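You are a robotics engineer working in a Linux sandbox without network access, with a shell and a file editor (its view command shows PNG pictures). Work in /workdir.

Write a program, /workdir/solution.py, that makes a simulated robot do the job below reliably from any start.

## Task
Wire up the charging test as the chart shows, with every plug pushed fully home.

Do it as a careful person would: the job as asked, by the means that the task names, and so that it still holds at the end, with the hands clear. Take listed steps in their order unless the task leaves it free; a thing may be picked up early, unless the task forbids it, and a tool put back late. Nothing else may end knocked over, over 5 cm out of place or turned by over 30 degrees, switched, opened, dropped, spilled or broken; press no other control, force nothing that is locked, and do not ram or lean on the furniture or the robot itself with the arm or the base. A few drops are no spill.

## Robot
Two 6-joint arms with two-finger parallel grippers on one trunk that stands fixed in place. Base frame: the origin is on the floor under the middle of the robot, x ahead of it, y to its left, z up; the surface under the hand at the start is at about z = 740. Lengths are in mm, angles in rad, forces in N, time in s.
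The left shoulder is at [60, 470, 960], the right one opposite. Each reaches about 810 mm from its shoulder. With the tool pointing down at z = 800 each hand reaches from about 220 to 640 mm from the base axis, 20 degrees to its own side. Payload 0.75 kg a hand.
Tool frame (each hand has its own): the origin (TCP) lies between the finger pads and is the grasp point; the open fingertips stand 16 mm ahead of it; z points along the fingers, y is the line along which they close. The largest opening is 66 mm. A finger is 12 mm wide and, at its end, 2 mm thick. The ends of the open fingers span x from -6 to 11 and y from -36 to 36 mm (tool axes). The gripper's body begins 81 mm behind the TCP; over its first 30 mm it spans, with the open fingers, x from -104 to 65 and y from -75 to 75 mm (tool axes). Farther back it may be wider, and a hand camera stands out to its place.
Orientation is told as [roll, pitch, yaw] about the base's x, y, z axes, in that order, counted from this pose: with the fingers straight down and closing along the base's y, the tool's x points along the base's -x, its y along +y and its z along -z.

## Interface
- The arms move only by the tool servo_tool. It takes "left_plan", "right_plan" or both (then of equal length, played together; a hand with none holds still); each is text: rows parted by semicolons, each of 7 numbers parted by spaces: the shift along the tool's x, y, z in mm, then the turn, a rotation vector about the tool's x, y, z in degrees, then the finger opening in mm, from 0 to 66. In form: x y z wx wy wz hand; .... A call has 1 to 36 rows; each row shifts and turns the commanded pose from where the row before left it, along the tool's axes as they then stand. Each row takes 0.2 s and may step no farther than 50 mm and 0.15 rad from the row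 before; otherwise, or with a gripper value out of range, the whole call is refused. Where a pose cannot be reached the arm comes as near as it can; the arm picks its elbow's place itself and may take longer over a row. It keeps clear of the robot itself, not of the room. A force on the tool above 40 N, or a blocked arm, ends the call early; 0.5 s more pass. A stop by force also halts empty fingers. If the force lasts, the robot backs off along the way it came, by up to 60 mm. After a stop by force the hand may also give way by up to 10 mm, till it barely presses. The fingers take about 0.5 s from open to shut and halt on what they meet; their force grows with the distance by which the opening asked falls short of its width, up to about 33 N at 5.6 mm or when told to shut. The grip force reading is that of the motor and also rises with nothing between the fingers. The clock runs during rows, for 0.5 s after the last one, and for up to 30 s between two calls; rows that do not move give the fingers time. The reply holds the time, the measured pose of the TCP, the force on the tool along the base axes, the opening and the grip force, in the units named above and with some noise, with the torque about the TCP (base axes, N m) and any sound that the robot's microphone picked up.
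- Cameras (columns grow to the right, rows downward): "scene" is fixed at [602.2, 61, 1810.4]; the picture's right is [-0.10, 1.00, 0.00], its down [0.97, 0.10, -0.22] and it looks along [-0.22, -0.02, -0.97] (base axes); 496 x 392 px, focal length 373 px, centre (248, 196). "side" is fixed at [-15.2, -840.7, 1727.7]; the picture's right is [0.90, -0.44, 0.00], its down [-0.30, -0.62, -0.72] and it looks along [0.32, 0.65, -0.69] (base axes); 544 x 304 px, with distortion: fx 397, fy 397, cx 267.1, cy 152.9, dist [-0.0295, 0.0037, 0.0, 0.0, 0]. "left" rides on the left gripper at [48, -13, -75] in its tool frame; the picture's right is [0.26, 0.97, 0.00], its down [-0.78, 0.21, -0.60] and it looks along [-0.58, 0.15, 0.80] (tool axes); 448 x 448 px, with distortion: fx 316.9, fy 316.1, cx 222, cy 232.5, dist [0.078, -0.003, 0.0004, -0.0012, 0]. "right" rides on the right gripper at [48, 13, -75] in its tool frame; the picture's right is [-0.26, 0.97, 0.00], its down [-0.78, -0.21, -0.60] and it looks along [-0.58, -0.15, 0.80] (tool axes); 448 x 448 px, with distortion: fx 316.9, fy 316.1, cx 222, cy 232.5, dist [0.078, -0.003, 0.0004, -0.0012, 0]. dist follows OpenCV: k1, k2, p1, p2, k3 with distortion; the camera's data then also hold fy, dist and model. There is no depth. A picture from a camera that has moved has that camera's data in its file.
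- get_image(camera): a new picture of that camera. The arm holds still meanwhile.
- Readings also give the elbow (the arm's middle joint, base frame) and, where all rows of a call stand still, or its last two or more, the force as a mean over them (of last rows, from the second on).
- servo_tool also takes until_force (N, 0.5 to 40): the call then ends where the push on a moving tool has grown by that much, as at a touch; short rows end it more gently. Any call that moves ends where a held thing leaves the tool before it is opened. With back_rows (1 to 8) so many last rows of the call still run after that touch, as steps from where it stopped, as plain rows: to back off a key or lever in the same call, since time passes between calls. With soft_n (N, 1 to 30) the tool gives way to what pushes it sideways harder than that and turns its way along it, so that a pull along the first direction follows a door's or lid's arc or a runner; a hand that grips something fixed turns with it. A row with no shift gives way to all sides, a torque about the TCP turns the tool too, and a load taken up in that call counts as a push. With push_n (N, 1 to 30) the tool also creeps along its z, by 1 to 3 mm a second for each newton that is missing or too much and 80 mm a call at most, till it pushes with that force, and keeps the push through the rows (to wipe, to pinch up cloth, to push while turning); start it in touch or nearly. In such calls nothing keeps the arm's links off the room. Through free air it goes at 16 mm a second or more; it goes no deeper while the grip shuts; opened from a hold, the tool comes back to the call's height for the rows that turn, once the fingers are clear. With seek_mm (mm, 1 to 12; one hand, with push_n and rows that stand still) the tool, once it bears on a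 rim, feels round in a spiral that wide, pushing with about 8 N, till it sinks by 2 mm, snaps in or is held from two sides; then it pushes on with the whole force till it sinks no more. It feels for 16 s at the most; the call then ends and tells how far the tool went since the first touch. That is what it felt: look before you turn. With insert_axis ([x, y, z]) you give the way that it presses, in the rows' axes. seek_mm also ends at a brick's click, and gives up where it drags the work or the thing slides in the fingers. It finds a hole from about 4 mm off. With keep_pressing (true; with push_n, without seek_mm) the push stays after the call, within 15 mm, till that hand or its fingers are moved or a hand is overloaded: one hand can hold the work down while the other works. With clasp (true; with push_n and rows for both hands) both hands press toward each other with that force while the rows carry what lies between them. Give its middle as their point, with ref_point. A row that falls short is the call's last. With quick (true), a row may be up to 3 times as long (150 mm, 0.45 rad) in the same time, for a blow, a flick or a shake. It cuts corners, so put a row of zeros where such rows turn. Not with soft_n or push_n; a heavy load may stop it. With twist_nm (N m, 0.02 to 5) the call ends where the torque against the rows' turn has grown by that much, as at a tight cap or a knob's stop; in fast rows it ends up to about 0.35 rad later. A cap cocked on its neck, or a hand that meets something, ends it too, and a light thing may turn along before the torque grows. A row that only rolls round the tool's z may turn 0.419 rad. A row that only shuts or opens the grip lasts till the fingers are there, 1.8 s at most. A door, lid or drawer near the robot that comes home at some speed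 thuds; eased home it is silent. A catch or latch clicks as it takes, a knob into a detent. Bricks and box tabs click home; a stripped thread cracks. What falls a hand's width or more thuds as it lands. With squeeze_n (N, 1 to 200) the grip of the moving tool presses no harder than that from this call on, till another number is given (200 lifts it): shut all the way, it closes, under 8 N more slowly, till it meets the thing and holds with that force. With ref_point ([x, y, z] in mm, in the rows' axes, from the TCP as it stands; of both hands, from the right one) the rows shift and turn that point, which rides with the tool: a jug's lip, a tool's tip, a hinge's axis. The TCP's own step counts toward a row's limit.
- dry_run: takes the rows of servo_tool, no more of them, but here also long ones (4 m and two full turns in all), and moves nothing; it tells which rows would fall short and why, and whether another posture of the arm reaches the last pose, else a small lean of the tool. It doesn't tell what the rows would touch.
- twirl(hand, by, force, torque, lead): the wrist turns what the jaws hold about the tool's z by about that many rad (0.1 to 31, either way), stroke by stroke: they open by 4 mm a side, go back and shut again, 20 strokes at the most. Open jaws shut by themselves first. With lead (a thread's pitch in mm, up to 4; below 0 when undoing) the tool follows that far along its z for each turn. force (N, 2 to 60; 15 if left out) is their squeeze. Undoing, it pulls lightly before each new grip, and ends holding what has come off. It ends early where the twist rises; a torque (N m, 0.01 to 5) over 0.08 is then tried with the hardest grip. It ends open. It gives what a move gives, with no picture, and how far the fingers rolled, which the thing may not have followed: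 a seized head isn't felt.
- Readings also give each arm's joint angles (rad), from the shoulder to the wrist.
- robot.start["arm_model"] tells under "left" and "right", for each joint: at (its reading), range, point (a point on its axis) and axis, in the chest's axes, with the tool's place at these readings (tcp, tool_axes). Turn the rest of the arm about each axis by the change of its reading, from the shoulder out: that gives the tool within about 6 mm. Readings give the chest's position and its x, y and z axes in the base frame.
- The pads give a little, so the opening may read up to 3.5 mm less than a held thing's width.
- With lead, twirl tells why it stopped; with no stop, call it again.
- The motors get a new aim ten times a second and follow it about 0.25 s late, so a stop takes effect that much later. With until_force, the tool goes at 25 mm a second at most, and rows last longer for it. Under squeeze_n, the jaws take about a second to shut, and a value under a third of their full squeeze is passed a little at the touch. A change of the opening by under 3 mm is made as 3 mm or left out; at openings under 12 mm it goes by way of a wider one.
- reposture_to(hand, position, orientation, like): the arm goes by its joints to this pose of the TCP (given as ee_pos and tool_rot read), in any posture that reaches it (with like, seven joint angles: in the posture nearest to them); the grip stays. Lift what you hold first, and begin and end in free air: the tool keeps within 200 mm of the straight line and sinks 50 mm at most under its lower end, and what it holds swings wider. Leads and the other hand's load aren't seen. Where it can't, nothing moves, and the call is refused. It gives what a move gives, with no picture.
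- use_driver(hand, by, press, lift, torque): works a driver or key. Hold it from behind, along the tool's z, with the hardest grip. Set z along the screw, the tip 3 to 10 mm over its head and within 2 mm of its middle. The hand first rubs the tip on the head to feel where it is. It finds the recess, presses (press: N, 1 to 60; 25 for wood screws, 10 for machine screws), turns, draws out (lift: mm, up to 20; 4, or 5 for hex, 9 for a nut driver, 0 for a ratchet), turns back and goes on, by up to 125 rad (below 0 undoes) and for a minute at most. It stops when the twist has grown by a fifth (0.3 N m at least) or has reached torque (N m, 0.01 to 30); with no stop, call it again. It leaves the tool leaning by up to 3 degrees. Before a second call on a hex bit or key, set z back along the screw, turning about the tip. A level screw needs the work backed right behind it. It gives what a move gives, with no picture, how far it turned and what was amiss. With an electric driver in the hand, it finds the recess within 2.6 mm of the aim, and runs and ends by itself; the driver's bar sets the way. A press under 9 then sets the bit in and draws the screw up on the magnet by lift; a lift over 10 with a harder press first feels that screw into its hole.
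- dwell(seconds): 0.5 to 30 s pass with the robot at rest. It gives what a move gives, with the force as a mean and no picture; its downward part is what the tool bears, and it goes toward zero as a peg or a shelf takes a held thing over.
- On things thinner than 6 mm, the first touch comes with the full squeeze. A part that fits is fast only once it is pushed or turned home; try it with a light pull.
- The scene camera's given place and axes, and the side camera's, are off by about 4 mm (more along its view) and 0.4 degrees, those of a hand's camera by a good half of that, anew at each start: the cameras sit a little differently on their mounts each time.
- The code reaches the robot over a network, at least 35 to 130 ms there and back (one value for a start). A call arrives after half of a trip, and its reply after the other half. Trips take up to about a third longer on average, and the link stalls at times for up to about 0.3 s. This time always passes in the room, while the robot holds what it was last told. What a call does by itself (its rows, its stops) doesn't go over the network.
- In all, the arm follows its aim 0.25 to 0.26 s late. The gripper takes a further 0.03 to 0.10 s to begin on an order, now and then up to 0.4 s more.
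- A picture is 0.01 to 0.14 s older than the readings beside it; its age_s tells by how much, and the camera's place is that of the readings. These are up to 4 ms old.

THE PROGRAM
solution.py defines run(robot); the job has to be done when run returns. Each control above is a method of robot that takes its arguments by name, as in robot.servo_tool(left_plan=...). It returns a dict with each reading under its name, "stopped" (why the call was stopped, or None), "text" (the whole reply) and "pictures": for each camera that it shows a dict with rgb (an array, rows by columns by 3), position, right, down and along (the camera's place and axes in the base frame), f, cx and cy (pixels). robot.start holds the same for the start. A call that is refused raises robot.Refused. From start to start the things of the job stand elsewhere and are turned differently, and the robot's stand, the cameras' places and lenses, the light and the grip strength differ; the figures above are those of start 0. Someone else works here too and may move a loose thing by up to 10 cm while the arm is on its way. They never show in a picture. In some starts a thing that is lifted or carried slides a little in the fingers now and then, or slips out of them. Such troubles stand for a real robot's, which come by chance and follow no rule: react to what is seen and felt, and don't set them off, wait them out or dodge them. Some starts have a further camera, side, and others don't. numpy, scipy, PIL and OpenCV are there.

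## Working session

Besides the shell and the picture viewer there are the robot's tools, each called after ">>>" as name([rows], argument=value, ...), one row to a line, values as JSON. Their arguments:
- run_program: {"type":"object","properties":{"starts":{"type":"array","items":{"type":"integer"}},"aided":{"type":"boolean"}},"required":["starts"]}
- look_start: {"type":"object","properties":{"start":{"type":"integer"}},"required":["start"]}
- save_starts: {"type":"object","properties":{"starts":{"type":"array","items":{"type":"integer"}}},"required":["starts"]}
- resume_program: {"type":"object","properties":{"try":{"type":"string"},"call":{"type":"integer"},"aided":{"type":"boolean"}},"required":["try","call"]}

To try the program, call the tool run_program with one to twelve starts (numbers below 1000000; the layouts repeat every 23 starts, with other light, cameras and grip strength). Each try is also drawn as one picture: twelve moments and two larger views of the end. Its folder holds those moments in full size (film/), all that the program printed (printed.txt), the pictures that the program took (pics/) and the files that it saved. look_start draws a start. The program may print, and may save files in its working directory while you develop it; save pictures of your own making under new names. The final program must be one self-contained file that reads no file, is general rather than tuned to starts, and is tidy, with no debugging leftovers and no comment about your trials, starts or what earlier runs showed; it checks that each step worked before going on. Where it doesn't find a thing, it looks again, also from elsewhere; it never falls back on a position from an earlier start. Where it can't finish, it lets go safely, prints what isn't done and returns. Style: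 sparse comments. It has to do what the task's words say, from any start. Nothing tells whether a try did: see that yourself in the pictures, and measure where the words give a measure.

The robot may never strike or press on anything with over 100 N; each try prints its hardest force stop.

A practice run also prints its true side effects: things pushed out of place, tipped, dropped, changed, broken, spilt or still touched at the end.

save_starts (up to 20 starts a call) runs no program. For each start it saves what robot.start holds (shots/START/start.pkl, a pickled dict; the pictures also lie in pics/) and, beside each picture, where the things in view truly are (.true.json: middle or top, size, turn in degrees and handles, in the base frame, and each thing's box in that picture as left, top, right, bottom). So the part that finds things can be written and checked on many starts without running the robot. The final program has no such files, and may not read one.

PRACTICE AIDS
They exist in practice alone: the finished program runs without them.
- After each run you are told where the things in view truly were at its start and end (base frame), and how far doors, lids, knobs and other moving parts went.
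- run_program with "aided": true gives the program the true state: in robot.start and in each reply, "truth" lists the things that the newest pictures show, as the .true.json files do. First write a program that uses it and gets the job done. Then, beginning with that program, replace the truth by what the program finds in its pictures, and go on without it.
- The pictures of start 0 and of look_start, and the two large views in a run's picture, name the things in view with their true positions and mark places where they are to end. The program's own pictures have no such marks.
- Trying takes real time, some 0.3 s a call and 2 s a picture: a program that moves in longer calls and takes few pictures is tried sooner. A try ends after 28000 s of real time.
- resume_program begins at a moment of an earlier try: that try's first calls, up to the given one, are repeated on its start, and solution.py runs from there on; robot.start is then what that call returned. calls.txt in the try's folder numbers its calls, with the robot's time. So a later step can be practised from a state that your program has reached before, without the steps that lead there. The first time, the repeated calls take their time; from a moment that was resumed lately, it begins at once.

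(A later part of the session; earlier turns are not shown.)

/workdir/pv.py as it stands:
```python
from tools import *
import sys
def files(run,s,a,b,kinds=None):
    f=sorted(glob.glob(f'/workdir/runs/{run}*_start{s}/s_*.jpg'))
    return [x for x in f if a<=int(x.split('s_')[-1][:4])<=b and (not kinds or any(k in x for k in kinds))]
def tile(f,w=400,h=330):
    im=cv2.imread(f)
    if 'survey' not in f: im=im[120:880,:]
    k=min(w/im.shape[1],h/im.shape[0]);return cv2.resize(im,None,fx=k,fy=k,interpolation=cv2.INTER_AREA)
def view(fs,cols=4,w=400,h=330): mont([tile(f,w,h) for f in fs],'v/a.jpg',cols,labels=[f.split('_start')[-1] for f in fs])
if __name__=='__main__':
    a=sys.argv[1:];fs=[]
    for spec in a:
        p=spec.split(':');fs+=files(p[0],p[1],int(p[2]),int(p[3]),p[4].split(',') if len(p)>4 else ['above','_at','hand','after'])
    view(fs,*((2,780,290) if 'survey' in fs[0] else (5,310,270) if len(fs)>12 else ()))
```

```bash
cd /workdir; cat runs/025_start3/say.txt | grep -v absorb | cut -c1-140; python3 pv.py 025:3:0:200:hand,after
```

```text
[3] start upright False 0.86 [-156.96   -2.77    6.56] -55
[3] best 1 1 0.25 24 1 0 right
[3] pick right narrow [-156.96   -2.77    6.56] -55 (24, 1, -2.0, 7.0, 0) mess 0.0 cost 2.3 out [0. 0. 0.] [ 0.87  0.63  1.31 -2.71 -1.13  1
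[7]   above 0.83 False [0.61 0.09 0.29 0.36 0.45 0.45]
[11]   at miss 0.7 share 0.91 [ 0.44 -0.83  0.9  -0.66  1.12 -0.28] [ 0.27 -0.58  0.05 -0.09 -0.16 -0.18] [1.4 1.1 1.4]
[12]   width 7.1 8.0
[25] result upright True 0.74 [-164.65    8.01    4.44] -1
```

View /workdir/v/a.jpg

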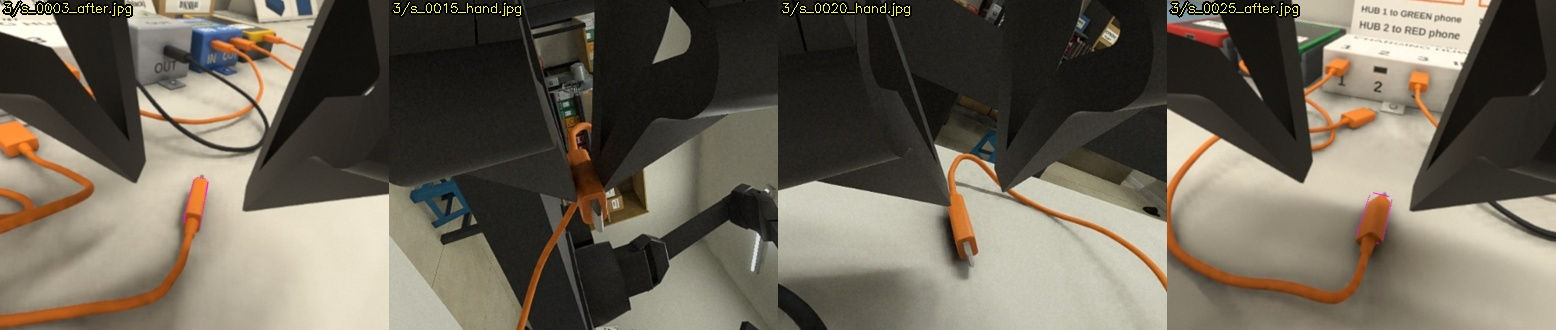

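```bash
cd /workdir; ls; wc -l src/*.py; cat mk.sh; cat src/a_base.py src/b_view.py
```

```text
cal1.py
cal2.py
cal3.py
cal4.py
dim.pkl
e1.py
e2.py
e3.py
ed.py
exp
fits.pkl
lay.py
lib0.py
mk.sh
mont.py
moves.pkl
off.py
pics
pv.py
q1.py
q10.py
q11.py
q12.py
q13.py
q14.py
q15.py
q2.py
q3.py
q4.py
q5.py
q6.py
q7.py
q8.py
q9.py
rep.py
runs
sh.sh
shots
solution.py
src
src_015
src_016
src_017
src_old
st.py
st.sh
start0
sv.py
t1.py
t2.py
t3.py
t4.py
taps.py
tools.py
v
vis0.py
zoom.py
   225 src/a_base.py
   212 src/b_view.py
   438 src/c_arm.py
   333 src/d_find.py
    41 src/dbg.py
   254 src/e_hand.py
   408 src/f_job.py
    16 src/x_res.py
    49 src/y1.py
    46 src/y2.py
  2022 total
#!/bin/bash
cd /workdir; cat $(for f in "$@"; do echo src/$f*.py; done) src/dbg.py > solution.py; python3 -c "import solution"
"""Wires up the charging test with two soft arms, guided by the hand cameras.

Lengths are in mm. Poses are (position, rotation matrix) in the bench frame: the origin lies on the
bench top under the front faces of the devices, x points into the sockets, y to the left, z up.
"""
import collections
import functools
import itertools
import math

import cv2
import numpy as np
from scipy.spatial.transform import Rotation

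HANDS = ("left", "right")
EX, EY, EZ = np.eye(3)
TOOL_DOWN = np.diag([-1.0, 1.0, -1.0])


class Trouble(Exception):
    """A step did not work and may be tried again."""


# ---------------------------------------------------------------- geometry

def rod(v):
    return cv2.Rodrigues(np.array(v, float))[0]


def unrod(R):
    return Rotation.from_matrix(R).as_rotvec()


def norm(v):
    return np.linalg.norm(v, axis=-1)


def unit(v):
    return v / np.maximum(norm(v), 1e-9)[..., None]


def wrap(a):
    return (a + math.pi) % (2 * math.pi) - math.pi


def turn(yaw):
    return rod(EZ * yaw)


def heading(R):
    return math.atan2(R[1, 0], R[0, 0])


def nearest_rotation(M):
    u, _, v = np.linalg.svd(np.array(M, float))
    return u @ v


def chain(a, b):
    return a[0] + a[1] @ b[0], a[1] @ b[1]


def inverse(a):
    return -a[1].T @ a[0], a[1].T


def shifted(a, d):
    return a[0] + d, a[1]


def at_height(a, z):
    return np.r_[a[0][:2], z], a[1]


def backed(a, distance):
    return a[0] - a[1][:, 2] * distance, a[1]


def placed(points, a):
    return points @ a[1].T + a[0]


def nudged(a, d):
    return a[0] + d[:3], rod(d[3:]) @ a[1]


def gap(a, b):
    """The shift and turn that take pose b to pose a."""
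    return np.r_[a[0] - b[0], unrod(a[1] @ b[1].T)]


def lean(tilt, yaw=0.0):
    """Tool orientation with the fingers leaning forward by tilt degrees."""
    return turn(yaw) @ rod(-EY * math.radians(tilt)) @ TOOL_DOWN


def spread(mm, deg):
    return np.r_[np.broadcast_to(mm, 3), np.radians(np.broadcast_to(deg, 3))]


def pairs(*v):
    return np.array(v, float).reshape(-1, 2)


def oval(a, b, ra, rb, n=12, first=0, last=360):
    t = np.radians(np.linspace(first, last, n, endpoint=abs(last - first) < 360))
    return np.c_[a + ra * np.cos(t), b + rb * np.sin(t)]


def oblong(a, b, ra, rb):
    return pairs(a - ra, b - rb, a + ra, b - rb, a + ra, b + rb, a - ra, b + rb)


# ---------------------------------------------------------------- the equipment

SOCKET_Z = 36.0
PHONES = {"red": 255.0, "green": 163.0, "yellow": -318.0}
# name: plug that fits, y, number of the phone (0 for the screwed-down boxes)
SOCKETS = {
    "HUB 1": ("wide", 80.0, 0), "HUB 2": ("wide", 40.0, 0), "HUB 3": ("wide", 0.05, 0),
    "HUB IN": ("round", -39.9, 0), "SUPPLY OUT": ("round", -119.85, 0),
    "METER IN": ("narrow", -197.8, 0), "METER OUT": ("wide", -237.85, 0),
    "RED phone": ("narrow", 255.0, 1), "GREEN phone": ("narrow", 163.0, 2), "YELLOW phone": ("narrow", -318.0, 3),
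}
# the first socket of a link takes the end that is on the left while the lead lies untwisted
CHART = [("HUB 1", "GREEN phone"), ("HUB 2", "RED phone"), ("HUB 3", "METER IN"),
         ("METER OUT", "YELLOW phone"), ("HUB IN", "SUPPLY OUT")]
LINKS = {socket: link for link in CHART for socket in link}
# kind: half sizes of the body, radii of its long and end edges, length of the metal nose
PLUGS = {"wide": (np.array([15.0, 8.5, 4.5]), (2.3, 0.6), 9.0),
         "narrow": (np.array([13.5, 6.5, 4.0]), (2.0, 0.5), 7.0),
         "round": (np.array([15.0, 5.5, 5.5]), (3.6, 1.2), 10.0)}
# depth, y, half width, height
BOXES = [(84, 20, 82, 50), (120, -120, 37, 60), (84, -218, 42, 50)] + [(155, y, 38, 41) for y in PHONES.values()]
SOLIDS = np.array([[[1.0, y - w, -1], [d, y + w, h - 0.8]] for d, y, w, h in BOXES])
# silhouette of a finger in the tool frame; y counts from its gripping face
FINGER = np.array([[14.77, 15.97, -16.5], [8.24, 2.06, 15.67], [8.24, -0.03, 15.67],
                   [-1.44, -0.15, 15.42], [-13.55, 3.25, -17.96]])
PINCH = np.array([3.4, 0.0, 15.55])

DARK = -np.ones(3) / 3
HUE = {"red": np.array([1, -0.5, -0.5]), "green": np.array([-0.6, 1, -0.4]),
       "yellow": np.array([0.6, 0.4, -1]), "blue": np.array([-0.8, -0.2, 1])}
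# advance and outlines of the printed characters, 141 units high
GLYPHS = {
    "1": (114, [pairs(13, 0, 108, 0, 108, 21, 76, 21, 76, 141, 49, 141, 14, 118, 14, 96, 48, 117, 48, 21, 13, 21)]),
    "2": (114, [pairs(7, 0, 106, 0, 106, 23, 40, 23, 49, 35, 90, 71, 103, 96, 100, 123, 82, 140, 56, 143, 27, 136,
                      8, 103, 37, 101, 43, 116, 57, 121, 71, 116, 75, 102, 69, 87, 23, 43, 7, 20)]),
    "3": (114, [pairs(5, 38, 20, 8, 56, -2, 93, 8, 107, 39, 98, 61, 73, 72, 95, 84, 103, 106, 90, 133, 56, 143,
                      22, 133, 7, 104, 35, 102, 41, 116, 55, 121, 70, 116, 74, 102, 68, 88, 41, 83, 41, 60,
                      71, 55, 78, 41, 72, 25, 56, 20, 41, 26, 33, 41)]),
    "I": (57, [pairs(14, 0, 43, 0, 43, 141, 14, 141)]),
    "N": (148, [pairs(14, 0, 40, 0, 39, 107, 100, 0, 134, 0, 134, 141, 108, 141, 109, 33, 47, 141, 14, 141)]),
    "O": (159, [oval(80, 70.5, 72.5, 74, 14), oval(80, 70.5, 42, 50.5)[::-1]]),
    "U": (148, [np.r_[oval(74, 54, 62, 57, 7, 180, 360), pairs(135, 141, 106, 141),
                      oval(74, 54, 32, 33, 5, 360, 180), pairs(42, 141, 12, 141)]]),
    "T": (125, [pairs(48, 0, 77, 0, 77, 118, 123, 118, 123, 141, 2, 141, 2, 118, 48, 118)]),
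}


def word(text, middle, base, height, width):
    at, out = -sum(GLYPHS[c][0] for c in text) / 2, []
    for c in text:
        out += [(g + [at, 0]) * [width / 141, height / 141] + [middle, base] for g in GLYPHS[c][1]]
        at += GLYPHS[c][0]
    return out


class Landmarks:
    """Points along the printed and coloured edges of the devices, with the colour step across each."""

    def __init__(self):
        self.rows = []
        light = np.array([0.7, 0.3, 0])
        mouths = {"wide": (6.75, 2.94), "narrow": (4.59, 1.6)}
        for kind, y, part in SOCKETS.values():
            z = SOCKET_Z - (0.2 if part else 0)
            mouth = oval(-y, z, 3.37, 3.37) if kind == "round" else oblong(-y, z, *mouths[kind])
            self.front([mouth], DARK, part, x=0.25 if part else 0, weight=2)
        for name in ("1", "2", "3", "IN"):
            y = SOCKETS["HUB " + name][1]
            self.front(word(name, -y - 0.21, 12.4, 11.62, 11.8), DARK)
            self.top(word(name, -y - 0.3, 6.64, 15.41, 15.61), 50, DARK)
        self.front(word("OUT", 119.7, 12.7, 11.04, 10.92), DARK)
        self.top(word("OUT", 119.83, 8.91, 11.08, 10.83), 60.05, DARK)
        self.top([oblong(119.83, 58.65, 25.28, 15.63)], 60.05, -DARK)
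        self.top([oblong(217.81, 41.74, 28.39, 11.34)], 50.05, -DARK)
        self.front(word("IN", 197.78, 12.3, 11.79, 11.79) + word("OUT", 237.73, 12.67, 11.07, 10.9), light)
        self.top(word("IN", 197.77, 6.13, 16.27, 15.78) + word("OUT", 237.85, 8.58, 11.66, 10.87), 50.05, light)
        self.front([pairs(179, 0, 204, 0), pairs(232, 0, 257, 0)], HUE["blue"], weight=0.5)
        for part, (colour, y) in enumerate(PHONES.items(), 1):
            self.front([pairs(-y - 36, 0, -y + 36, 0)], DARK, x=2.92, weight=0.5)
            self.front([pairs(-y - 26, 29.62, -y + 26, 29.62)], HUE[colour], part, x=0.25, weight=0.5)
            self.top([oblong(-y, 73.71, 30.72, 64.85)], 42.88, -HUE[colour], part, weight=0.5)
            self.top([oblong(-y, 44.32, 22.23, 13.5)], 43.1, -DARK, part)
        rows = np.array(self.rows)
        self.point, self.tangent, self.facing, self.step = np.split(rows[:, :12], 4, axis=1)
        self.part, self.weight = rows[:, 12].astype(int), rows[:, 13]

    def front(self, shapes, step, part=0, x=0.0, weight=1.0):
        for g in shapes:
            self.add(np.c_[np.full(len(g), x), -g[:, 0], g[:, 1]], [*-EX, *step, part, weight])

    def top(self, shapes, z, step, part=0, weight=1.0):
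        for g in shapes:
            self.add(np.c_[g[:, 1], -g[:, 0], np.full(len(g), z)], [*EZ, *step, part, weight])

    def add(self, corners, tail):
        for a, b in zip(corners, corners[1:] if len(corners) == 2 else np.roll(corners, -1, 0)):
            length = norm(b - a)
            count = int(min(max(2, round(length / 1.6) - 1), length ** 0.62 + 1))
            for u in np.linspace(1 / length, 1 - 1 / length, count) if length > 2.6 else [0.5]:
                self.rows.append([*(a + u * (b - a)), *((b - a) / length), *tail])

    def placed(self, phones):
        """Points and tangents with each phone shifted and turned in its cradle."""
        point, tangent = self.point.copy(), self.tangent.copy()
        for part, (y, (dx, dy, yaw)) in enumerate(zip(PHONES.values(), phones), 1):
            i, R = self.part == part, turn(yaw)
            point[i] = (point[i] - EY * y) @ R.T + [dx, y + dy, 0]
            tangent[i] = tangent[i] @ R.T
        return point, tangent


MARKS = Landmarks()


# ---------------------------------------------------------------- pictures

class View:
    """One picture with the pose of its camera (axes: right, down, along)."""

    def __init__(self, picture):
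        self.rgb = np.ascontiguousarray(picture["rgb"])
        self.soft = cv2.GaussianBlur(self.rgb.astype(np.float32), (0, 0), 0.7)
        self.focal = np.array([picture["f"], picture.get("fy", picture["f"])])
        self.centre = np.array([picture["cx"], picture["cy"]]) - 0.5
        self.dist = np.array(picture.get("dist", np.zeros(5)), float)
        axes = np.array([picture["right"], picture["down"], picture["along"]]).T
        self.pose = self.given = np.array(picture["position"], float), nearest_rotation(axes)
        self.size = np.array(self.rgb.shape[1::-1])
        self.free = np.ones(self.rgb.shape[:2], np.uint8)

    def pixels(self, local):
        depth = np.maximum(local[..., 2], 1e-3)
        x, y = local[..., 0] / depth, local[..., 1] / depth
        k1, k2, p1, p2 = self.dist[:4]
        r = np.minimum(x * x + y * y, 2.5)
        k = 1 + k1 * r + k2 * r * r
        bent = [x * k + 2 * p1 * x * y + p2 * (r + 2 * x * x), y * k + p1 * (r + 2 * y * y) + 2 * p2 * x * y]
        return np.clip(np.stack(bent, -1) * self.focal + self.centre, -1e4, 1e4)

    def project(self, points):
        return self.pixels((points - self.pose[0]) @ self.pose[1])

    def slopes(self, points):
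        """Pixels per mm that each point moves: points by picture axes by space axes."""
        here = self.project(points)
        return np.stack([(self.project(points + 0.05 * a) - here) / 0.05 for a in np.eye(3)], -1)

    def shows(self, uv):
        ok = (uv > 3).all(-1) & (uv < self.size - 4).all(-1)
        i = np.where(ok[..., None], uv, 0).round().astype(int)
        return ok & (self.free[i[..., 1], i[..., 0]] > 0)

    def sample(self, uv, image):
        uv = uv.astype(np.float32)
        return cv2.remap(image, uv[..., 0], uv[..., 1], cv2.INTER_LINEAR, borderMode=cv2.BORDER_REPLICATE)

    def edges(self, points, tangents):
        uv = self.project(points)
        return uv, unit(self.project(points + 0.2 * tangents) - uv)[:, ::-1] * [1, -1]

    def cover(self, points, margin):
        """Marks the part of the picture behind a convex solid as unusable."""
        hull = cv2.convexHull(self.project(points).round().astype(np.int32))
        cv2.fillConvexPoly(self.free, hull, 0)
        cv2.polylines(self.free, [hull], True, 0, 2 * margin + 1)

    def seek(self, uv, normals, steps, reach, image=None):
        """Offset along each normal to the best matching edge, and a weight from that edge's contrast."""
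        along = np.arange(-reach - 1, reach + 1.01, 0.5)
        grid = uv[:, None] + normals[:, None] * along[None, :, None]
        side = (normals[:, ::-1] * [1, -1])[:, None]
        values = sum(self.sample(grid + side * a, self.soft if image is None else image) for a in (-0.8, 0, 0.8)) / 3
        rise = np.einsum("nkc,nc->nk", values[:, 2:] - values[:, :-2], steps)
        rise /= 25 + values.max((1, 2))[:, None]
        along, mid = along[2:-2], rise[:, 1:-1]
        peak = (mid >= rise[:, 2:]) & (mid > rise[:, :-2])
        score = np.where(peak, np.minimum(mid, 0.12 + 0.2 * mid) * np.exp(-0.5 * (along / (0.7 * reach + 0.5)) ** 2), -1)
        i, row = score.argmax(1), np.arange(len(uv))
        a, b, c = rise[row, i], rise[row, i + 1], rise[row, i + 2]
        offset = along[i] + 0.25 * np.clip((a - c) / np.minimum(a - 2 * b + c, -1e-6), -1, 1)
        return offset, np.where(score.max(1) > 0, np.clip((b - 0.02) / 0.06, 0, 1), 0)

    def gradients(self, image=None):
        image = cv2.GaussianBlur(self.soft if image is None else image, (0, 0), 1.0)
        level = 8 * (cv2.dilate(image.max(2), np.ones((7, 7))) + 25)[..., None]
        gx, gy = cv2.Sobel(image, -1, 1, 0) / level, cv2.Sobel(image, -1, 0, 1) / level
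        gain = self.free / (0.03 + np.sqrt((gx * gx + gy * gy).max(2)))
        return cv2.GaussianBlur(np.concatenate([gx, gy], 2) * gain[..., None], (0, 0), 0.8)

    def slide(self, uv, normals, steps, reach, rolls=(0,), zooms=(1,), image=None):
        """The edge points after the shift, roll and zoom that match the picture best."""
        pad, middle, stride = reach + 60, uv.mean(0), 2 if reach > 12 else 1
        field = np.pad(self.gradients(image), ((pad, pad), (pad, pad), (0, 0)))
        some = np.linspace(0, len(uv) - 1, min(len(uv), 300)).astype(int)
        weights = np.c_[normals[:, :1] * steps, normals[:, 1:] * steps][some].astype(np.float32)
        best = (-np.inf, uv)
        for roll, zoom in itertools.product(rolls, zooms):
            moved = (uv - middle) @ turn(roll)[:2, :2].T * zoom + middle
            cells = np.clip(moved[some].round().astype(int), -50, self.size + 50) + pad
            total = sum(field[y - reach:y + reach + 1:stride, x - reach:x + reach + 1:stride] @ w
                        for (x, y), w in zip(cells, weights))
            at = np.unravel_index(total.argmax(), total.shape)
            if total[at] > best[0]:
                best = total[at], moved + np.array(at[::-1]) * stride - reach
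        return best[1]


def hidden(points, eye, solids=SOLIDS):
    ray = eye - points
    ray = np.where(np.abs(ray) < 1e-6, 1e-6, ray)[:, None]
    a, b = (solids[None, :, 0] - points[:, None]) / ray, (solids[None, :, 1] - points[:, None]) / ray
    enter, leave = np.minimum(a, b).max(2), np.maximum(a, b).min(2)
    return ((enter < leave) & (enter > 0) & (enter < 1)).any(1)


def within(points, solids, margin):
    points = points[:, None]
    return ((points > solids[:, 0] - margin) & (points < solids[:, 1] + margin)).all(2).any(1)


def robust(weights, errors, reach):
    return weights / (1 + (errors / (0.25 * reach)) ** 2) ** 1.5


def fit_pose(view, outline, pose, doubt, reaches, image=None, noise=0.7):
    """Moves a rigid thing till its outline lies on the picture's edges.

    outline(pose) gives points, tangents and colour steps; doubt is the covariance of the given pose.
    Returns the pose, its covariance and the share of the outline that was found.
    """
    first, prior = pose, np.linalg.inv(doubt)
    for reach in reaches:
        points, tangents, steps = outline(pose)
        uv, normals = view.edges(points, tangents)
        ok = view.shows(uv)
        if ok.sum() < 6:
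            return first, doubt, 0.0
        offset, weight = view.seek(uv[ok], normals[ok], steps[ok], reach, image)
        pull = np.einsum("nk,nkj->nj", normals[ok], view.slopes(points[ok]))
        J, error = np.c_[pull, np.cross(points[ok] - pose[0], pull)], offset
        for _ in range(4):
            w = robust(weight, error, reach + 1) / noise ** 2
            H = J.T @ (J * w[:, None]) + prior
            d = np.linalg.solve(H, J.T @ (w * offset) - prior @ gap(pose, first))
            error = offset - J @ d
        pose = nudged(pose, d)
    return pose, np.linalg.inv(H), float(((np.abs(error) < 1.0) & (weight > 0.2)).mean())


def finger_outline(width):
    points, tangents = [], []
    for side in (1, -1):
        corners = (FINGER + EY * width / 2) * [1, side, 1]
        for a, b, count in ((0, 1, 14), (2, 3, 8), (3, 4, 14)):
            points += [corners[a] + u * (corners[b] - corners[a]) for u in np.linspace(0.15, 0.85, count)]
            tangents += [unit(corners[b] - corners[a]) * side] * count
    return np.array(points), np.array(tangents)


def finger_solids(width):
    whole = np.r_[FINGER[1:4], [[19.5, 26, -40], [-22, 5.5, -42], [-22, 26, -42], [22, 5, -40]]]
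    return [(whole + EY * width / 2) * [1, side, 1] for side in (1, -1)]


def find_mount(view, mount, width):
    """The hand camera's pose in the tool frame, from where it sees the fingers."""
    points, tangents = finger_outline(width)
    steps = np.tile(DARK, (len(points), 1))
    view.pose = mount
    uv, normals = view.edges(points, tangents)
    goal = view.slide(uv, normals, steps, 40, zooms=np.arange(0.88, 1.13, 0.015))
    shift = np.zeros(3)
    for _ in range(3):
        error = goal - view.project(points + shift)
        shift += np.linalg.lstsq(view.slopes(points + shift).reshape(-1, 3), error.ravel(), rcond=None)[0]
    pose, _, share = fit_pose(view, lambda p: ((points - PINCH) @ p[1].T + p[0], tangents @ p[1].T, steps),
                              (PINCH + shift, np.eye(3)), np.diag(spread(3, 0.25) ** 2), (5, 3, 2, 2))
    return chain(shifted(inverse(pose), PINCH), mount), share


def orange(image):
    return np.minimum(image[..., 0] - image[..., 1], 1.3 * (image[..., 1] - image[..., 2]))


def plug_corners(kind, pose, grow=0.0):
    signs = np.array(list(itertools.product((-1, 1), repeat=3)))
    return (signs * (PLUGS[kind][0] + grow)) @ pose[1].T + pose[0]


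def plug_outline(view, kind, pose):
    """Points along the silhouette of a plug's body, with tangents such that the normals point inward."""
    half, radii, _ = PLUGS[kind]
    eye, points, tangents = (view.pose[0] - pose[0]) @ pose[1], [], []
    for axis, sa, sb in itertools.product(range(3), (-1, 1), (-1, 1)):
        a, b, t, radius = (axis + 1) % 3, (axis + 2) % 3, np.eye(3)[axis], radii[axis > 0]
        core, span = half - radius, half[axis] - (radii[0] if axis else 1.5)
        if (sa * eye[a] > core[a]) != (sb * eye[b] > core[b]):
            p = core * (sa * np.eye(3)[a] + sb * np.eye(3)[b])
            t = t * np.sign(np.cross(p - eye, t) @ p)
            for u in np.linspace(-span, span, (16, 14, 4)[axis]):
                points.append(p + radius * unit(np.cross(p - eye, t)) + u * t)
                tangents.append(t)
    points, tangents = np.array(points), np.array(tangents)
    stub = np.array([[[-half[0] - 8, -3.6, -3.6], [-half[0] - 0.1, 3.6, 3.6]], [[-half[0] - 30, -3, -5], [-half[0] - 8, 3, 2]]])
    ok = ~hidden(points, eye, stub)
    return points[ok] @ pose[1].T + pose[0], tangents[ok] @ pose[1].T


def fit_plug(view, kind, pose, doubt, reaches, search=0):
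    image = -view.soft.mean(2, keepdims=True) if kind == "round" else np.clip(orange(view.soft), 0, None)[..., None]
    image = np.dstack([image, view.soft.max(2), view.soft.max(2)])

    def outline(pose):
        points, tangents = plug_outline(view, kind, pose)
        return points, tangents, np.tile(EX, (len(points), 1))

    if search:
        points, tangents, steps = outline(pose)
        uv, normals = view.edges(points, tangents)
        goal = view.slide(uv, normals, steps, search, rolls=np.radians([-12, -6, 0, 6, 12]), image=image)
        J = view.slopes(points)
        J = np.concatenate([J, np.cross((points - pose[0])[:, None], J)], 2).reshape(-1, 6)
        pose = nudged(pose, np.linalg.solve(J.T @ J / 10 + np.linalg.inv(doubt), J.T @ (goal - uv).ravel() / 10))
    return fit_pose(view, outline, pose, doubt, reaches, image)
```

```bash
cd /workdir; cat src/c_arm.py
```

```text
# ---------------------------------------------------------------- the robot

BENCH_Z, DECK_X, CRUISE, OPEN = 740.0, 170.0, 135.0, 66.0
BODY = np.array(list(itertools.product(np.linspace(-104, 65, 7), np.linspace(-75, 75, 9), (-81, -111))))
FINGER_HULL = np.array([a + (b - a) * u for solid in finger_solids(0.4)
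                        for a, b in itertools.combinations(solid, 2) for u in (0, 0.25, 0.5, 0.75)])


def raised(pose):
    return at_height(pose, max(pose[0][2], CRUISE))


class Linkage:
    """Kinematics of one arm in the base frame: two links and a ball wrist."""
    JOINTS = [0, 1, 3, 4, 5, 6]

    def __init__(self, model, chest):
        at, points, axes, self.limits = (np.array(model[k])[self.JOINTS] for k in ("at", "point", "axis", "range"))
        self.shoulder, self.spin = chest + points[1], np.sign(axes[0, 2])
        self.axes = np.array([self.spin * EZ, EY, EY, self.spin * EZ, EY, self.spin * EZ])
        self.links = np.zeros((6, 3))
        self.links[1] = (points[2] - points[1]) @ turn(self.spin * at[0]) @ rod(EY * at[1]) * [1, 0, 1]
        self.links[[2, 4], 2] = norm(points[4] - points[2]), norm(model["tcp"] - points[4])

    def unfold(self, q):
        p, R, points, axes = self.shoulder, np.eye(3), [], []
        for axis, link, angle in zip(self.axes, self.links, q):
            points.append(p)
            axes.append(R @ axis)
            R = R @ rod(axis * angle)
            p = p + R @ link
        return (p, R), np.array(points), np.array(axes)

    def forward(self, q):
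        return self.unfold(q)[0]

    def levers(self, q):
        pose, points, axes = self.unfold(q)
        return np.cross(axes, pose[0] - points)

    def weight(self, q):
        """A measure of the torque that the arm's own weight puts on each joint."""
        (_, R), points, axes = self.unfold(q)
        masses = np.array([points[1:3].mean(0), points[[2, 4]].mean(0), points[4] + 80 * R[:, 2]])
        borne = np.arange(3) >= np.array([0, 0, 1, 2, 2, 2])[:, None]
        return (np.cross(axes[:, None], masses - points[:, None])[..., 2] * borne) @ [1, 1, 1.5] / 1000

    def postures(self, pose):
        """The joint angles that reach the pose, with the wrist bent either way."""
        upper, fore, hand = norm(self.links[[1, 2, 4]])
        w = pose[0] - hand * pose[1][:, 2] - self.shoulder
        bend = math.atan2(self.links[1, 0], self.links[1, 2])
        elbow = math.acos(np.clip((w @ w - upper ** 2 - fore ** 2) / (2 * upper * fore), -1, 1))
        swing = math.atan2(w[1], w[0])
        dip = math.atan2(norm(w[:2]), w[2]) - math.atan2(fore * math.sin(elbow), upper + fore * math.cos(elbow))
        M = (turn(swing) @ rod(EY * (dip + elbow))).T @ pose[1]
        q = np.array([swing, dip - bend, elbow + bend, math.atan2(M[1, 2], M[0, 2]),
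                      math.acos(np.clip(M[2, 2], -1, 1)), math.atan2(M[2, 1], -M[2, 0])])
        q[[0, 3, 5]] *= self.spin
        return [q, wrap(q * [1, 1, 1, 1, -1, 1] + [0, 0, 0, math.pi, 0, math.pi])]

    def room(self, q):
        """How far a posture is from joint limits, a stretched elbow and a straight wrist."""
        return min((q - self.limits[:, 0]).min(), (self.limits[:, 1] - q).min(), q[2] - 0.35, abs(q[4]) - 0.04)


class Arm:
    """Moves one arm along true poses, leading each joint by its friction."""
    # per joint: sag by weight, friction without and by weight, and the scatter of where it stops
    SAG, PLAY, LOADED, SCATTER = np.array([[0, 17.8, 17.7, 79, 35, 0], [4.7, 2.6, 5.5, 3, 1.4, 5.9],
                                           [0, 9.4, 6.2, 5, 23, 0], [3.8, 2.8, 5.2, 9.4, 3.4, 10.7]]) / 1000
    STIFFNESS = np.array([80.0, 225.0, 225.0, 47.0, 78.0, 10.0])

    def __init__(self, cell, name, start):
        self.cell, self.name, self.side = cell, name, 1 if name == "left" else -1
        self.links, self.q = Linkage(start["arm_model"][name], np.array(start["chest position"])), np.zeros(6)
        self.read(start)
        self.opening = min(self.width, OPEN)
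        self.restart()
        self.mount = chain(inverse(self.links.forward(self.q)), View(start["pictures"][name]).given)

    def read(self, reply):
        get = lambda key: np.array(reply[f"{self.name}_{key}"], float)
        pose = get("ee_pos"), Rotation.from_euler("xyz", get("tool_rot")).as_matrix() @ TOOL_DOWN
        angles = get("joint angles")[Linkage.JOINTS]
        before, self.q = self.q, min(self.links.postures(pose), key=lambda q: norm(q - angles))
        self.width, self.force = float(get("width")), get("contact_force")
        return np.abs(self.q - before).max()

    def restart(self, aim=None):
        """Takes up the robot's commanded posture: the given one, or else the one it has sagged from."""
        self.aim = self.q + self.SAG * self.links.weight(self.q) if aim is None else aim
        self.load, self.bias, self.doubt = np.zeros(6), np.zeros(6), np.full(6, 0.008 if aim is None else 0.0015) ** 2

    def friction(self, q):
        """The middle and half the width of the band in which a joint's aim may lie without moving it."""
        weight = self.links.weight(q)
        return q + self.bias + self.SAG * weight, self.PLAY + self.LOADED * np.abs(weight)

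    def pose(self):
        return self.cell.belief.tool(self, self.q)

    def postures(self, pose):
        return self.cell.belief.postures(self, pose)

    def line(self, poses, step=35.0, q=None):
        """Joint angles along straight lines through the poses."""
        q = self.q if q is None else q
        here, path = self.cell.belief.tool(self, q), []
        for pose in poses:
            d = gap(pose, here)
            count = max(1, math.ceil(max(norm(d[:3]) / step, norm(d[3:]) / 0.11)))
            for i in range(1, count + 1):
                q = q + wrap(self.postures(nudged(here, d * i / count))[int(q[4] < 0)] - q)
                path.append(q)
            here = pose
        return path

    def ease(self, poses, q=None):
        """The least room that the joints have on the straight way through the poses."""
        path = [self.q if q is None else q, *self.line(poses, 25.0, q)]
        return min(*map(self.links.room, path[1:]), (0.9 - np.abs(np.diff(path, axis=0)).max()) / 2)

    def move(self, *poses, step=35.0, rest=0, push=0.0, ramp=0, learn=True):
        """Follows the poses. Over ramp more rows the tool builds up a push in N along x, or first drops it."""
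        start, path = self.q, self.line(poses, step)
        load = self.links.levers(path[-1]) @ self.cell.belief.bench()[1][:, 0] * push / self.STIFFNESS / 1000
        middle, play = self.friction(start)
        last, lead, way, aims = start, np.clip((self.aim - self.load - middle) / play, -1, 1), np.zeros(6), []
        loads = list(np.linspace(self.load, load, ramp + 1)[1:])
        rows = [(q, self.load) for q in path] + [(path[-1], a) for a in loads] if push else \
            [(start, a) for a in loads] + [(q, load) for q in path]
        for q, extra in rows:
            moving = np.abs(q - last) > 0.0003
            way, last = np.where(moving, np.sign(q - last), way), np.where(moving, q, last)
            middle, play = self.friction(q)
            aims.append(middle + play * np.where(way, way, lead) + extra)
        free, self.load = learn and not (push or self.load.any()), rows[-1][1]
        reply = self.send(aims, rest)
        if free and not reply["stopped"] and norm(self.force) < 14 and np.abs(self.aim - self.q).max() < 0.12:
            self.learn(way, self.q - start)
        return reply

    def learn(self, way, travel):
        """Follows the lasting part of what the joints fall short by."""
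        middle, play = self.friction(self.q)
        error = self.aim - middle - way * play
        telling = (way * travel > 0.001) | (way * error > 0)
        self.doubt += 0.002 ** 2 * min(np.abs(travel).max() + 0.05, 1)
        self.doubt += telling * np.maximum(error ** 2 - 9 * (self.doubt + self.SCATTER ** 2), 0)
        gain = telling * self.doubt / (self.doubt + self.SCATTER ** 2)
        self.bias, self.doubt = np.clip(self.bias + gain * error, -0.08, 0.08), self.doubt * (1 - gain)

    def send(self, aims, rest=0):
        """Plays joint aims as rows of tool steps."""
        here, rows = self.links.forward(self.aim), []
        for aim in aims:
            goal = self.links.forward(aim)
            d = gap(goal, here)
            count = max(1, math.ceil(max(norm(d[:3]) / 48, norm(d[3:]) / 0.14)))
            for i in range(count):
                R = nudged(here, d * i / count)[1]
                rows.append([*(R.T @ d[:3] / count), *np.degrees(R.T @ d[3:] / count), self.opening])
            here, self.aim = goal, aim
        rows += [[0] * 6 + [self.opening]] * rest
        for i in range(0, len(rows), 36):
            plan = "; ".join(" ".join(f"{v:.3f}" for v in row) for row in rows[i:i + 36])
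            reply = self.cell.call("servo_tool", **{self.name + "_plan": plan})
            if reply["stopped"]:
                self.restart()
                break
        return reply

    def swing(self, q, splits=2):
        """Goes to a posture joint by joint through free air, in shorter hops if need be."""
        position, R = self.links.forward(q)
        try:
            reply = self.cell.call("reposture_to", hand=self.name, position=position.tolist(), like=np.insert(q, 2, 0).tolist(),
                                   orientation=Rotation.from_matrix(R @ TOOL_DOWN).as_euler("xyz").tolist())
            self.restart(None if reply["stopped"] else q)
        except self.cell.robot.Refused:
            log("REFUSED", splits, self.q, q)  #D
            if not splits:
                raise Trouble("the arm finds no way to change its posture")
            halfway = (self.q + q) / 2
            halfway[4] = math.copysign(max(abs(halfway[4]), 0.3), halfway[4])
            self.swing(halfway, splits - 1)
            self.swing(q, splits - 1)

    def travel(self, pose, q=None):
        """Goes over everything on the bench to a pose, arriving in posture q."""
        way = [raised(self.pose()), raised(pose)]
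        q = max(self.postures(way[1]), key=self.links.room) if q is None else q
        if self.ease(way) > 0.08 and norm(self.line(way)[-1] - q) < 0.2:
            return self.move(*way, pose, step=45, rest=1)
        if self.pose()[0][2] < CRUISE - 10:
            self.move(way[0])
        self.swing(q)
        return self.move(pose, rest=1)

    def park(self):
        pose = chain(inverse(self.cell.belief.bench()), (np.array([290, 400 * self.side, BENCH_Z + 220]), lean(0)))
        if norm(pose[0] - self.pose()[0]) > 40:
            self.opening = OPEN
            self.travel(pose, self.postures(pose)[0])

    def grip(self, opening):
        self.opening = opening
        return self.send([], 2)

    def settle(self, pose, point=PINCH, within=0.5, tries=5, axes=(1, 1, 1)):
        """Corrects the pose till the given point of the tool is close to its place."""
        for left in range(tries, -1, -1):
            here = self.pose()
            miss = norm((pose[0] + pose[1] @ point - here[0] - here[1] @ point) * axes)
            if (miss < within and norm(gap(pose, here)[3:]) < 0.025) or not left:
                return miss
            self.move(pose)


class Belief:
    """Kalman filter for the bench, the phones, and each arm's joint offsets, camera mount and flex."""
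    ROW, PHONE = slice(0, 4), slice(4, 13)
    OFFSET = {"left": slice(13, 19), "right": slice(31, 37)}
    MOUNT = {"left": slice(19, 25), "right": slice(37, 43)}
    FLEX = {"left": slice(25, 31), "right": slice(43, 49)}
    FLEXING = spread(0.45, 0.2)

    def __init__(self, row):
        arm = np.r_[np.radians([1.2, 0.8, 0.8, 3, 2, 3]), spread(0.3, 0.25), self.FLEXING]
        self.x = np.r_[row, np.zeros(45)]
        self.doubt = np.diag(np.r_[10, 10, 3, 0.02, np.tile([3, 1, 0.01], 3), arm, arm] ** 2)

    def bench(self, x=None):
        x = self.x if x is None else x
        return x[:3], turn(x[3])

    def phones(self):
        return self.x[self.PHONE].reshape(3, 3)

    def solids(self):
        solids = SOLIDS.copy()
        solids[3:, :, 0] += self.phones()[:, :1]
        return solids

    def socket(self, name):
        _, y, part = SOCKETS[name]
        dx, dy, yaw = self.phones()[part - 1] if part else np.zeros(3)
        return np.array([dx, y + dy, SOCKET_Z - (0.2 if part else 0)]), turn(yaw)

    def tool(self, arm, q, x=None):
        x = self.x if x is None else x
        pose = nudged(arm.links.forward(q + x[self.OFFSET[arm.name]]), x[self.FLEX[arm.name]])
        return chain(inverse(self.bench(x)), pose)

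    def postures(self, arm, pose):
        true = arm.links.postures(nudged(chain(self.bench(), pose), -self.x[self.FLEX[arm.name]]))
        return [q - self.x[self.OFFSET[arm.name]] for q in true]

    def mount(self, arm, x=None):
        return nudged(arm.mount, (self.x if x is None else x)[self.MOUNT[arm.name]])

    def camera(self, arm, x=None):
        return chain(self.tool(arm, arm.q, x), self.mount(arm, x))

    def travelled(self, arm, angle):
        """What a picture told about the arm's flex fades as the arm moves on."""
        i, keep = self.FLEX[arm.name], math.exp(-angle / 0.15)
        self.x[i] *= keep
        self.doubt[i] *= keep
        self.doubt[:, i] *= keep
        self.doubt[i, i] += np.diag(self.FLEXING ** 2) * (1 - keep ** 2)

    def loosen(self, part, sigma):
        i = 1 + 3 * part + np.arange(3)
        self.doubt[i, i] += np.square(sigma)

    def motion(self, view, arm):
        """How the camera's pose follows the state."""
        view.pose = self.camera(arm)
        J = np.zeros((6, len(self.x)))
        for i in np.r_[self.ROW, self.OFFSET[arm.name], self.MOUNT[arm.name], self.FLEX[arm.name]]:
            J[:, i] = gap(self.camera(arm, self.x + np.eye(len(self.x))[i] * 1e-4), view.pose) / 1e-4
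        return J

    def slopes(self, view, motion, points, parts):
        """How the pixels of landmarks follow the state: points by picture axes by state."""
        pull = view.slopes(points)
        J = np.concatenate([-pull, np.cross(pull, (points - view.pose[0])[:, None])], 2) @ motion
        for part, y in enumerate(PHONES.values(), 1):
            i, j = parts == part, 1 + 3 * part
            swing = np.cross(EZ, points[i] - EY * y - [*self.phones()[part - 1, :2], 0])
            J[i, :, j:j + 2] = pull[i, :, :2]
            J[i, :, j + 2] = np.einsum("nkj,nj->nk", pull[i], swing)
        return J

    def visible(self, view):
        points, tangents = MARKS.placed(self.phones())
        uv, normals = view.edges(points, tangents)
        ray = view.pose[0] - points
        ok = view.shows(uv) & ((unit(ray) * MARKS.facing).sum(1) > 0.12) & (-ray @ view.pose[1][:, 2] > 20)
        size = view.focal[0] / norm(ray)
        ok &= (size > 0.75) | (MARKS.part > 0) | (MARKS.weight < 1) | (MARKS.step.sum(1) > 0)
        i = np.flatnonzero(ok)
        i = i[~hidden(points[i], view.pose[0], self.solids())]
        return i, points[i], uv[i], normals[i]

    def follow_phones(self, view):
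        """Looks for each phone along its cradle; tells whether one has slid."""
        field, i, slid = view.gradients(), self.visible(view)[0], False
        points, tangents = MARKS.placed(self.phones())
        for part in (1, 2, 3):
            own = i[MARKS.part[i] == part]
            shifts, scores = np.arange(-45, 3, 0.5) - self.phones()[part - 1, 0], []
            if len(own) < 40:
                continue
            for shift in np.r_[0, shifts]:
                uv, normals = view.edges(points[own] + EX * shift, tangents[own])
                seen = [view.sample(uv[None], field[..., k:k + 3])[0] * normals[:, k // 3, None] for k in (0, 3)]
                scores.append((sum(seen) * MARKS.step[own]).sum(1) @ (np.abs(tangents[own, 1]) * view.shows(uv)))
            shift = shifts[np.argmax(scores[1:])]
            if abs(shift) > 1.5 and max(scores) > 1.3 * max(scores[0], 2):
                self.x[1 + 3 * part] += shift
                self.loosen(part, [1.5, 0.5, 0.005])
                log("PHONE", part, len(own), shift, scores[0], max(scores))  #D
                slid = True
        return slid

    def absorb(self, view, arm):
        """Fits the landmarks to a picture; returns the share of them that was found."""
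        first, prior = self.x.copy(), np.linalg.inv(self.doubt)
        motion = self.motion(view, arm)

        def update(J, error, weight):
            H = J.T @ (J * weight[:, None]) + prior
            return H, np.linalg.solve(H, J.T @ (weight * error) - prior @ (self.x - first))

        i, points, uv, normals = self.visible(view)
        if len(i) < 20:
            return 0.0
        J = self.slopes(view, motion, points, MARKS.part[i])
        blur = np.sqrt(np.median(np.einsum("nkj,nkj->nk", J @ self.doubt, J).max(1)))
        if blur > 3:
            wide = blur > 8
            goal = view.slide(uv, normals, MARKS.step[i], int(min(3 * blur + 8, 70)),
                              np.radians([-7.5, -5, -2.5, 0, 2.5, 5, 7.5] if wide else [0]),
                              (0.92, 0.96, 1, 1.04, 1.08) if wide else (1,))
            self.x = self.x + update(J.reshape(2 * len(i), -1), (goal - uv).ravel(), np.full(2 * len(i), 1 / len(i)))[1]
        share = 0.0
        for reach in (7, 5, 4, 3, 2, 2, 1.5) if blur > 3 else (4, 3, 2, 1.5):
            motion = self.motion(view, arm)
            i, points, uv, normals = self.visible(view)
            if len(i) < 20:
                share = 0.0
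                break
            offset, weight = view.seek(uv, normals, MARKS.step[i], reach)
            J = np.einsum("nk,nkj->nj", normals, self.slopes(view, motion, points, MARKS.part[i]))
            error, trust = offset, MARKS.weight[i] * weight * min(3, 250 / len(i))
            for _ in range(3):
                H, d = update(J, offset, robust(trust, error, reach))
                error = offset - J @ d
            self.x = self.x + d
            share = float(((np.abs(error) < 0.8) & (weight > 0.2)).mean())
        if share < 0.7: log("absorb", arm.name, "n", len(i), "blur %.1f share %.2f" % (blur, share))  #D
        if share > 0.45:
            self.doubt = np.linalg.inv(H)
        else:
            self.x = first
        view.pose = self.camera(arm)
        view.marks = i  #D
        return share


class Cell:
    """The robot with what is known about its surroundings."""

    def __init__(self, robot):
        self.robot, self.belief = robot, Belief([0, 0, BENCH_Z, 0])
        self.arms = {name: Arm(self, name, robot.start) for name in HANDS}
        self.active, self.seated, self.snaps, self.pops = None, set(), 0, 0

    def call(self, tool, **arguments):
        reply = getattr(self.robot, tool)(**arguments)
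        if "left_ee_pos" in reply:
            for arm in self.arms.values():
                self.belief.travelled(arm, arm.read(reply))
        heard = " ".join(line for line in reply["text"].splitlines() if line.startswith("heard"))
        self.snaps += "snap" in heard
        self.pops += "pop" in heard
        record(self, tool, arguments, reply)  #D
        return reply

    def picture(self, camera):
        return View(self.call("get_image", camera=camera)["pictures"][camera])

    def frame(self, arm, view):
        """Gives a hand's picture its pose and hides the fingers."""
        view.pose = self.belief.mount(arm)
        for solid in finger_solids(arm.width):
            view.cover(solid, 4)
        view.pose = self.belief.camera(arm)
        return view

    def absorb(self, view, arm):
        """Refines the calibration with a hand's picture, if it shows the devices."""
        share = self.belief.absorb(view, arm)
        if share > 0.45 and self.belief.follow_phones(view):
            share = self.belief.absorb(view, arm)
        return share

    def look(self, arm):
        view = self.frame(arm, self.picture(arm.name))
        self.absorb(view, arm)
        return view

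    def take_turn(self, arm):
        self.active = arm
        for other in self.arms.values():
            if other is not arm:
                other.park()

    def plug_in(self, socket):
        kind = SOCKETS[socket][0]
        return Plug(kind, chain(self.belief.socket(socket), (-EX * PLUGS[kind][0][0], np.eye(3))), socket=socket)

    def solids(self, without=None):
        """Boxes around the devices and the plugs that sit in them."""
        return np.array([*self.belief.solids(), *(self.plug_in(s).solid() for s in self.seated if s != without)])

    def clear(self, arm, pose, opening, without=None):
        """Whether the open hand keeps off the bench, the devices and the robot's deck."""
        fingers = placed(FINGER_HULL + np.sign(FINGER_HULL) * EY * opening / 2, pose)
        base, body = chain(self.belief.bench(), pose), placed(BODY, pose)
        wrist = backed(base, arm.links.links[4, 2])[0] - arm.links.shoulder
        return body[:, 2].min() > 5 and placed(BODY, base)[:, 0].min() > DECK_X and norm(wrist[:2]) > 150 and \
            not within(np.r_[body, fingers], self.solids(without), 2.0).any()
```

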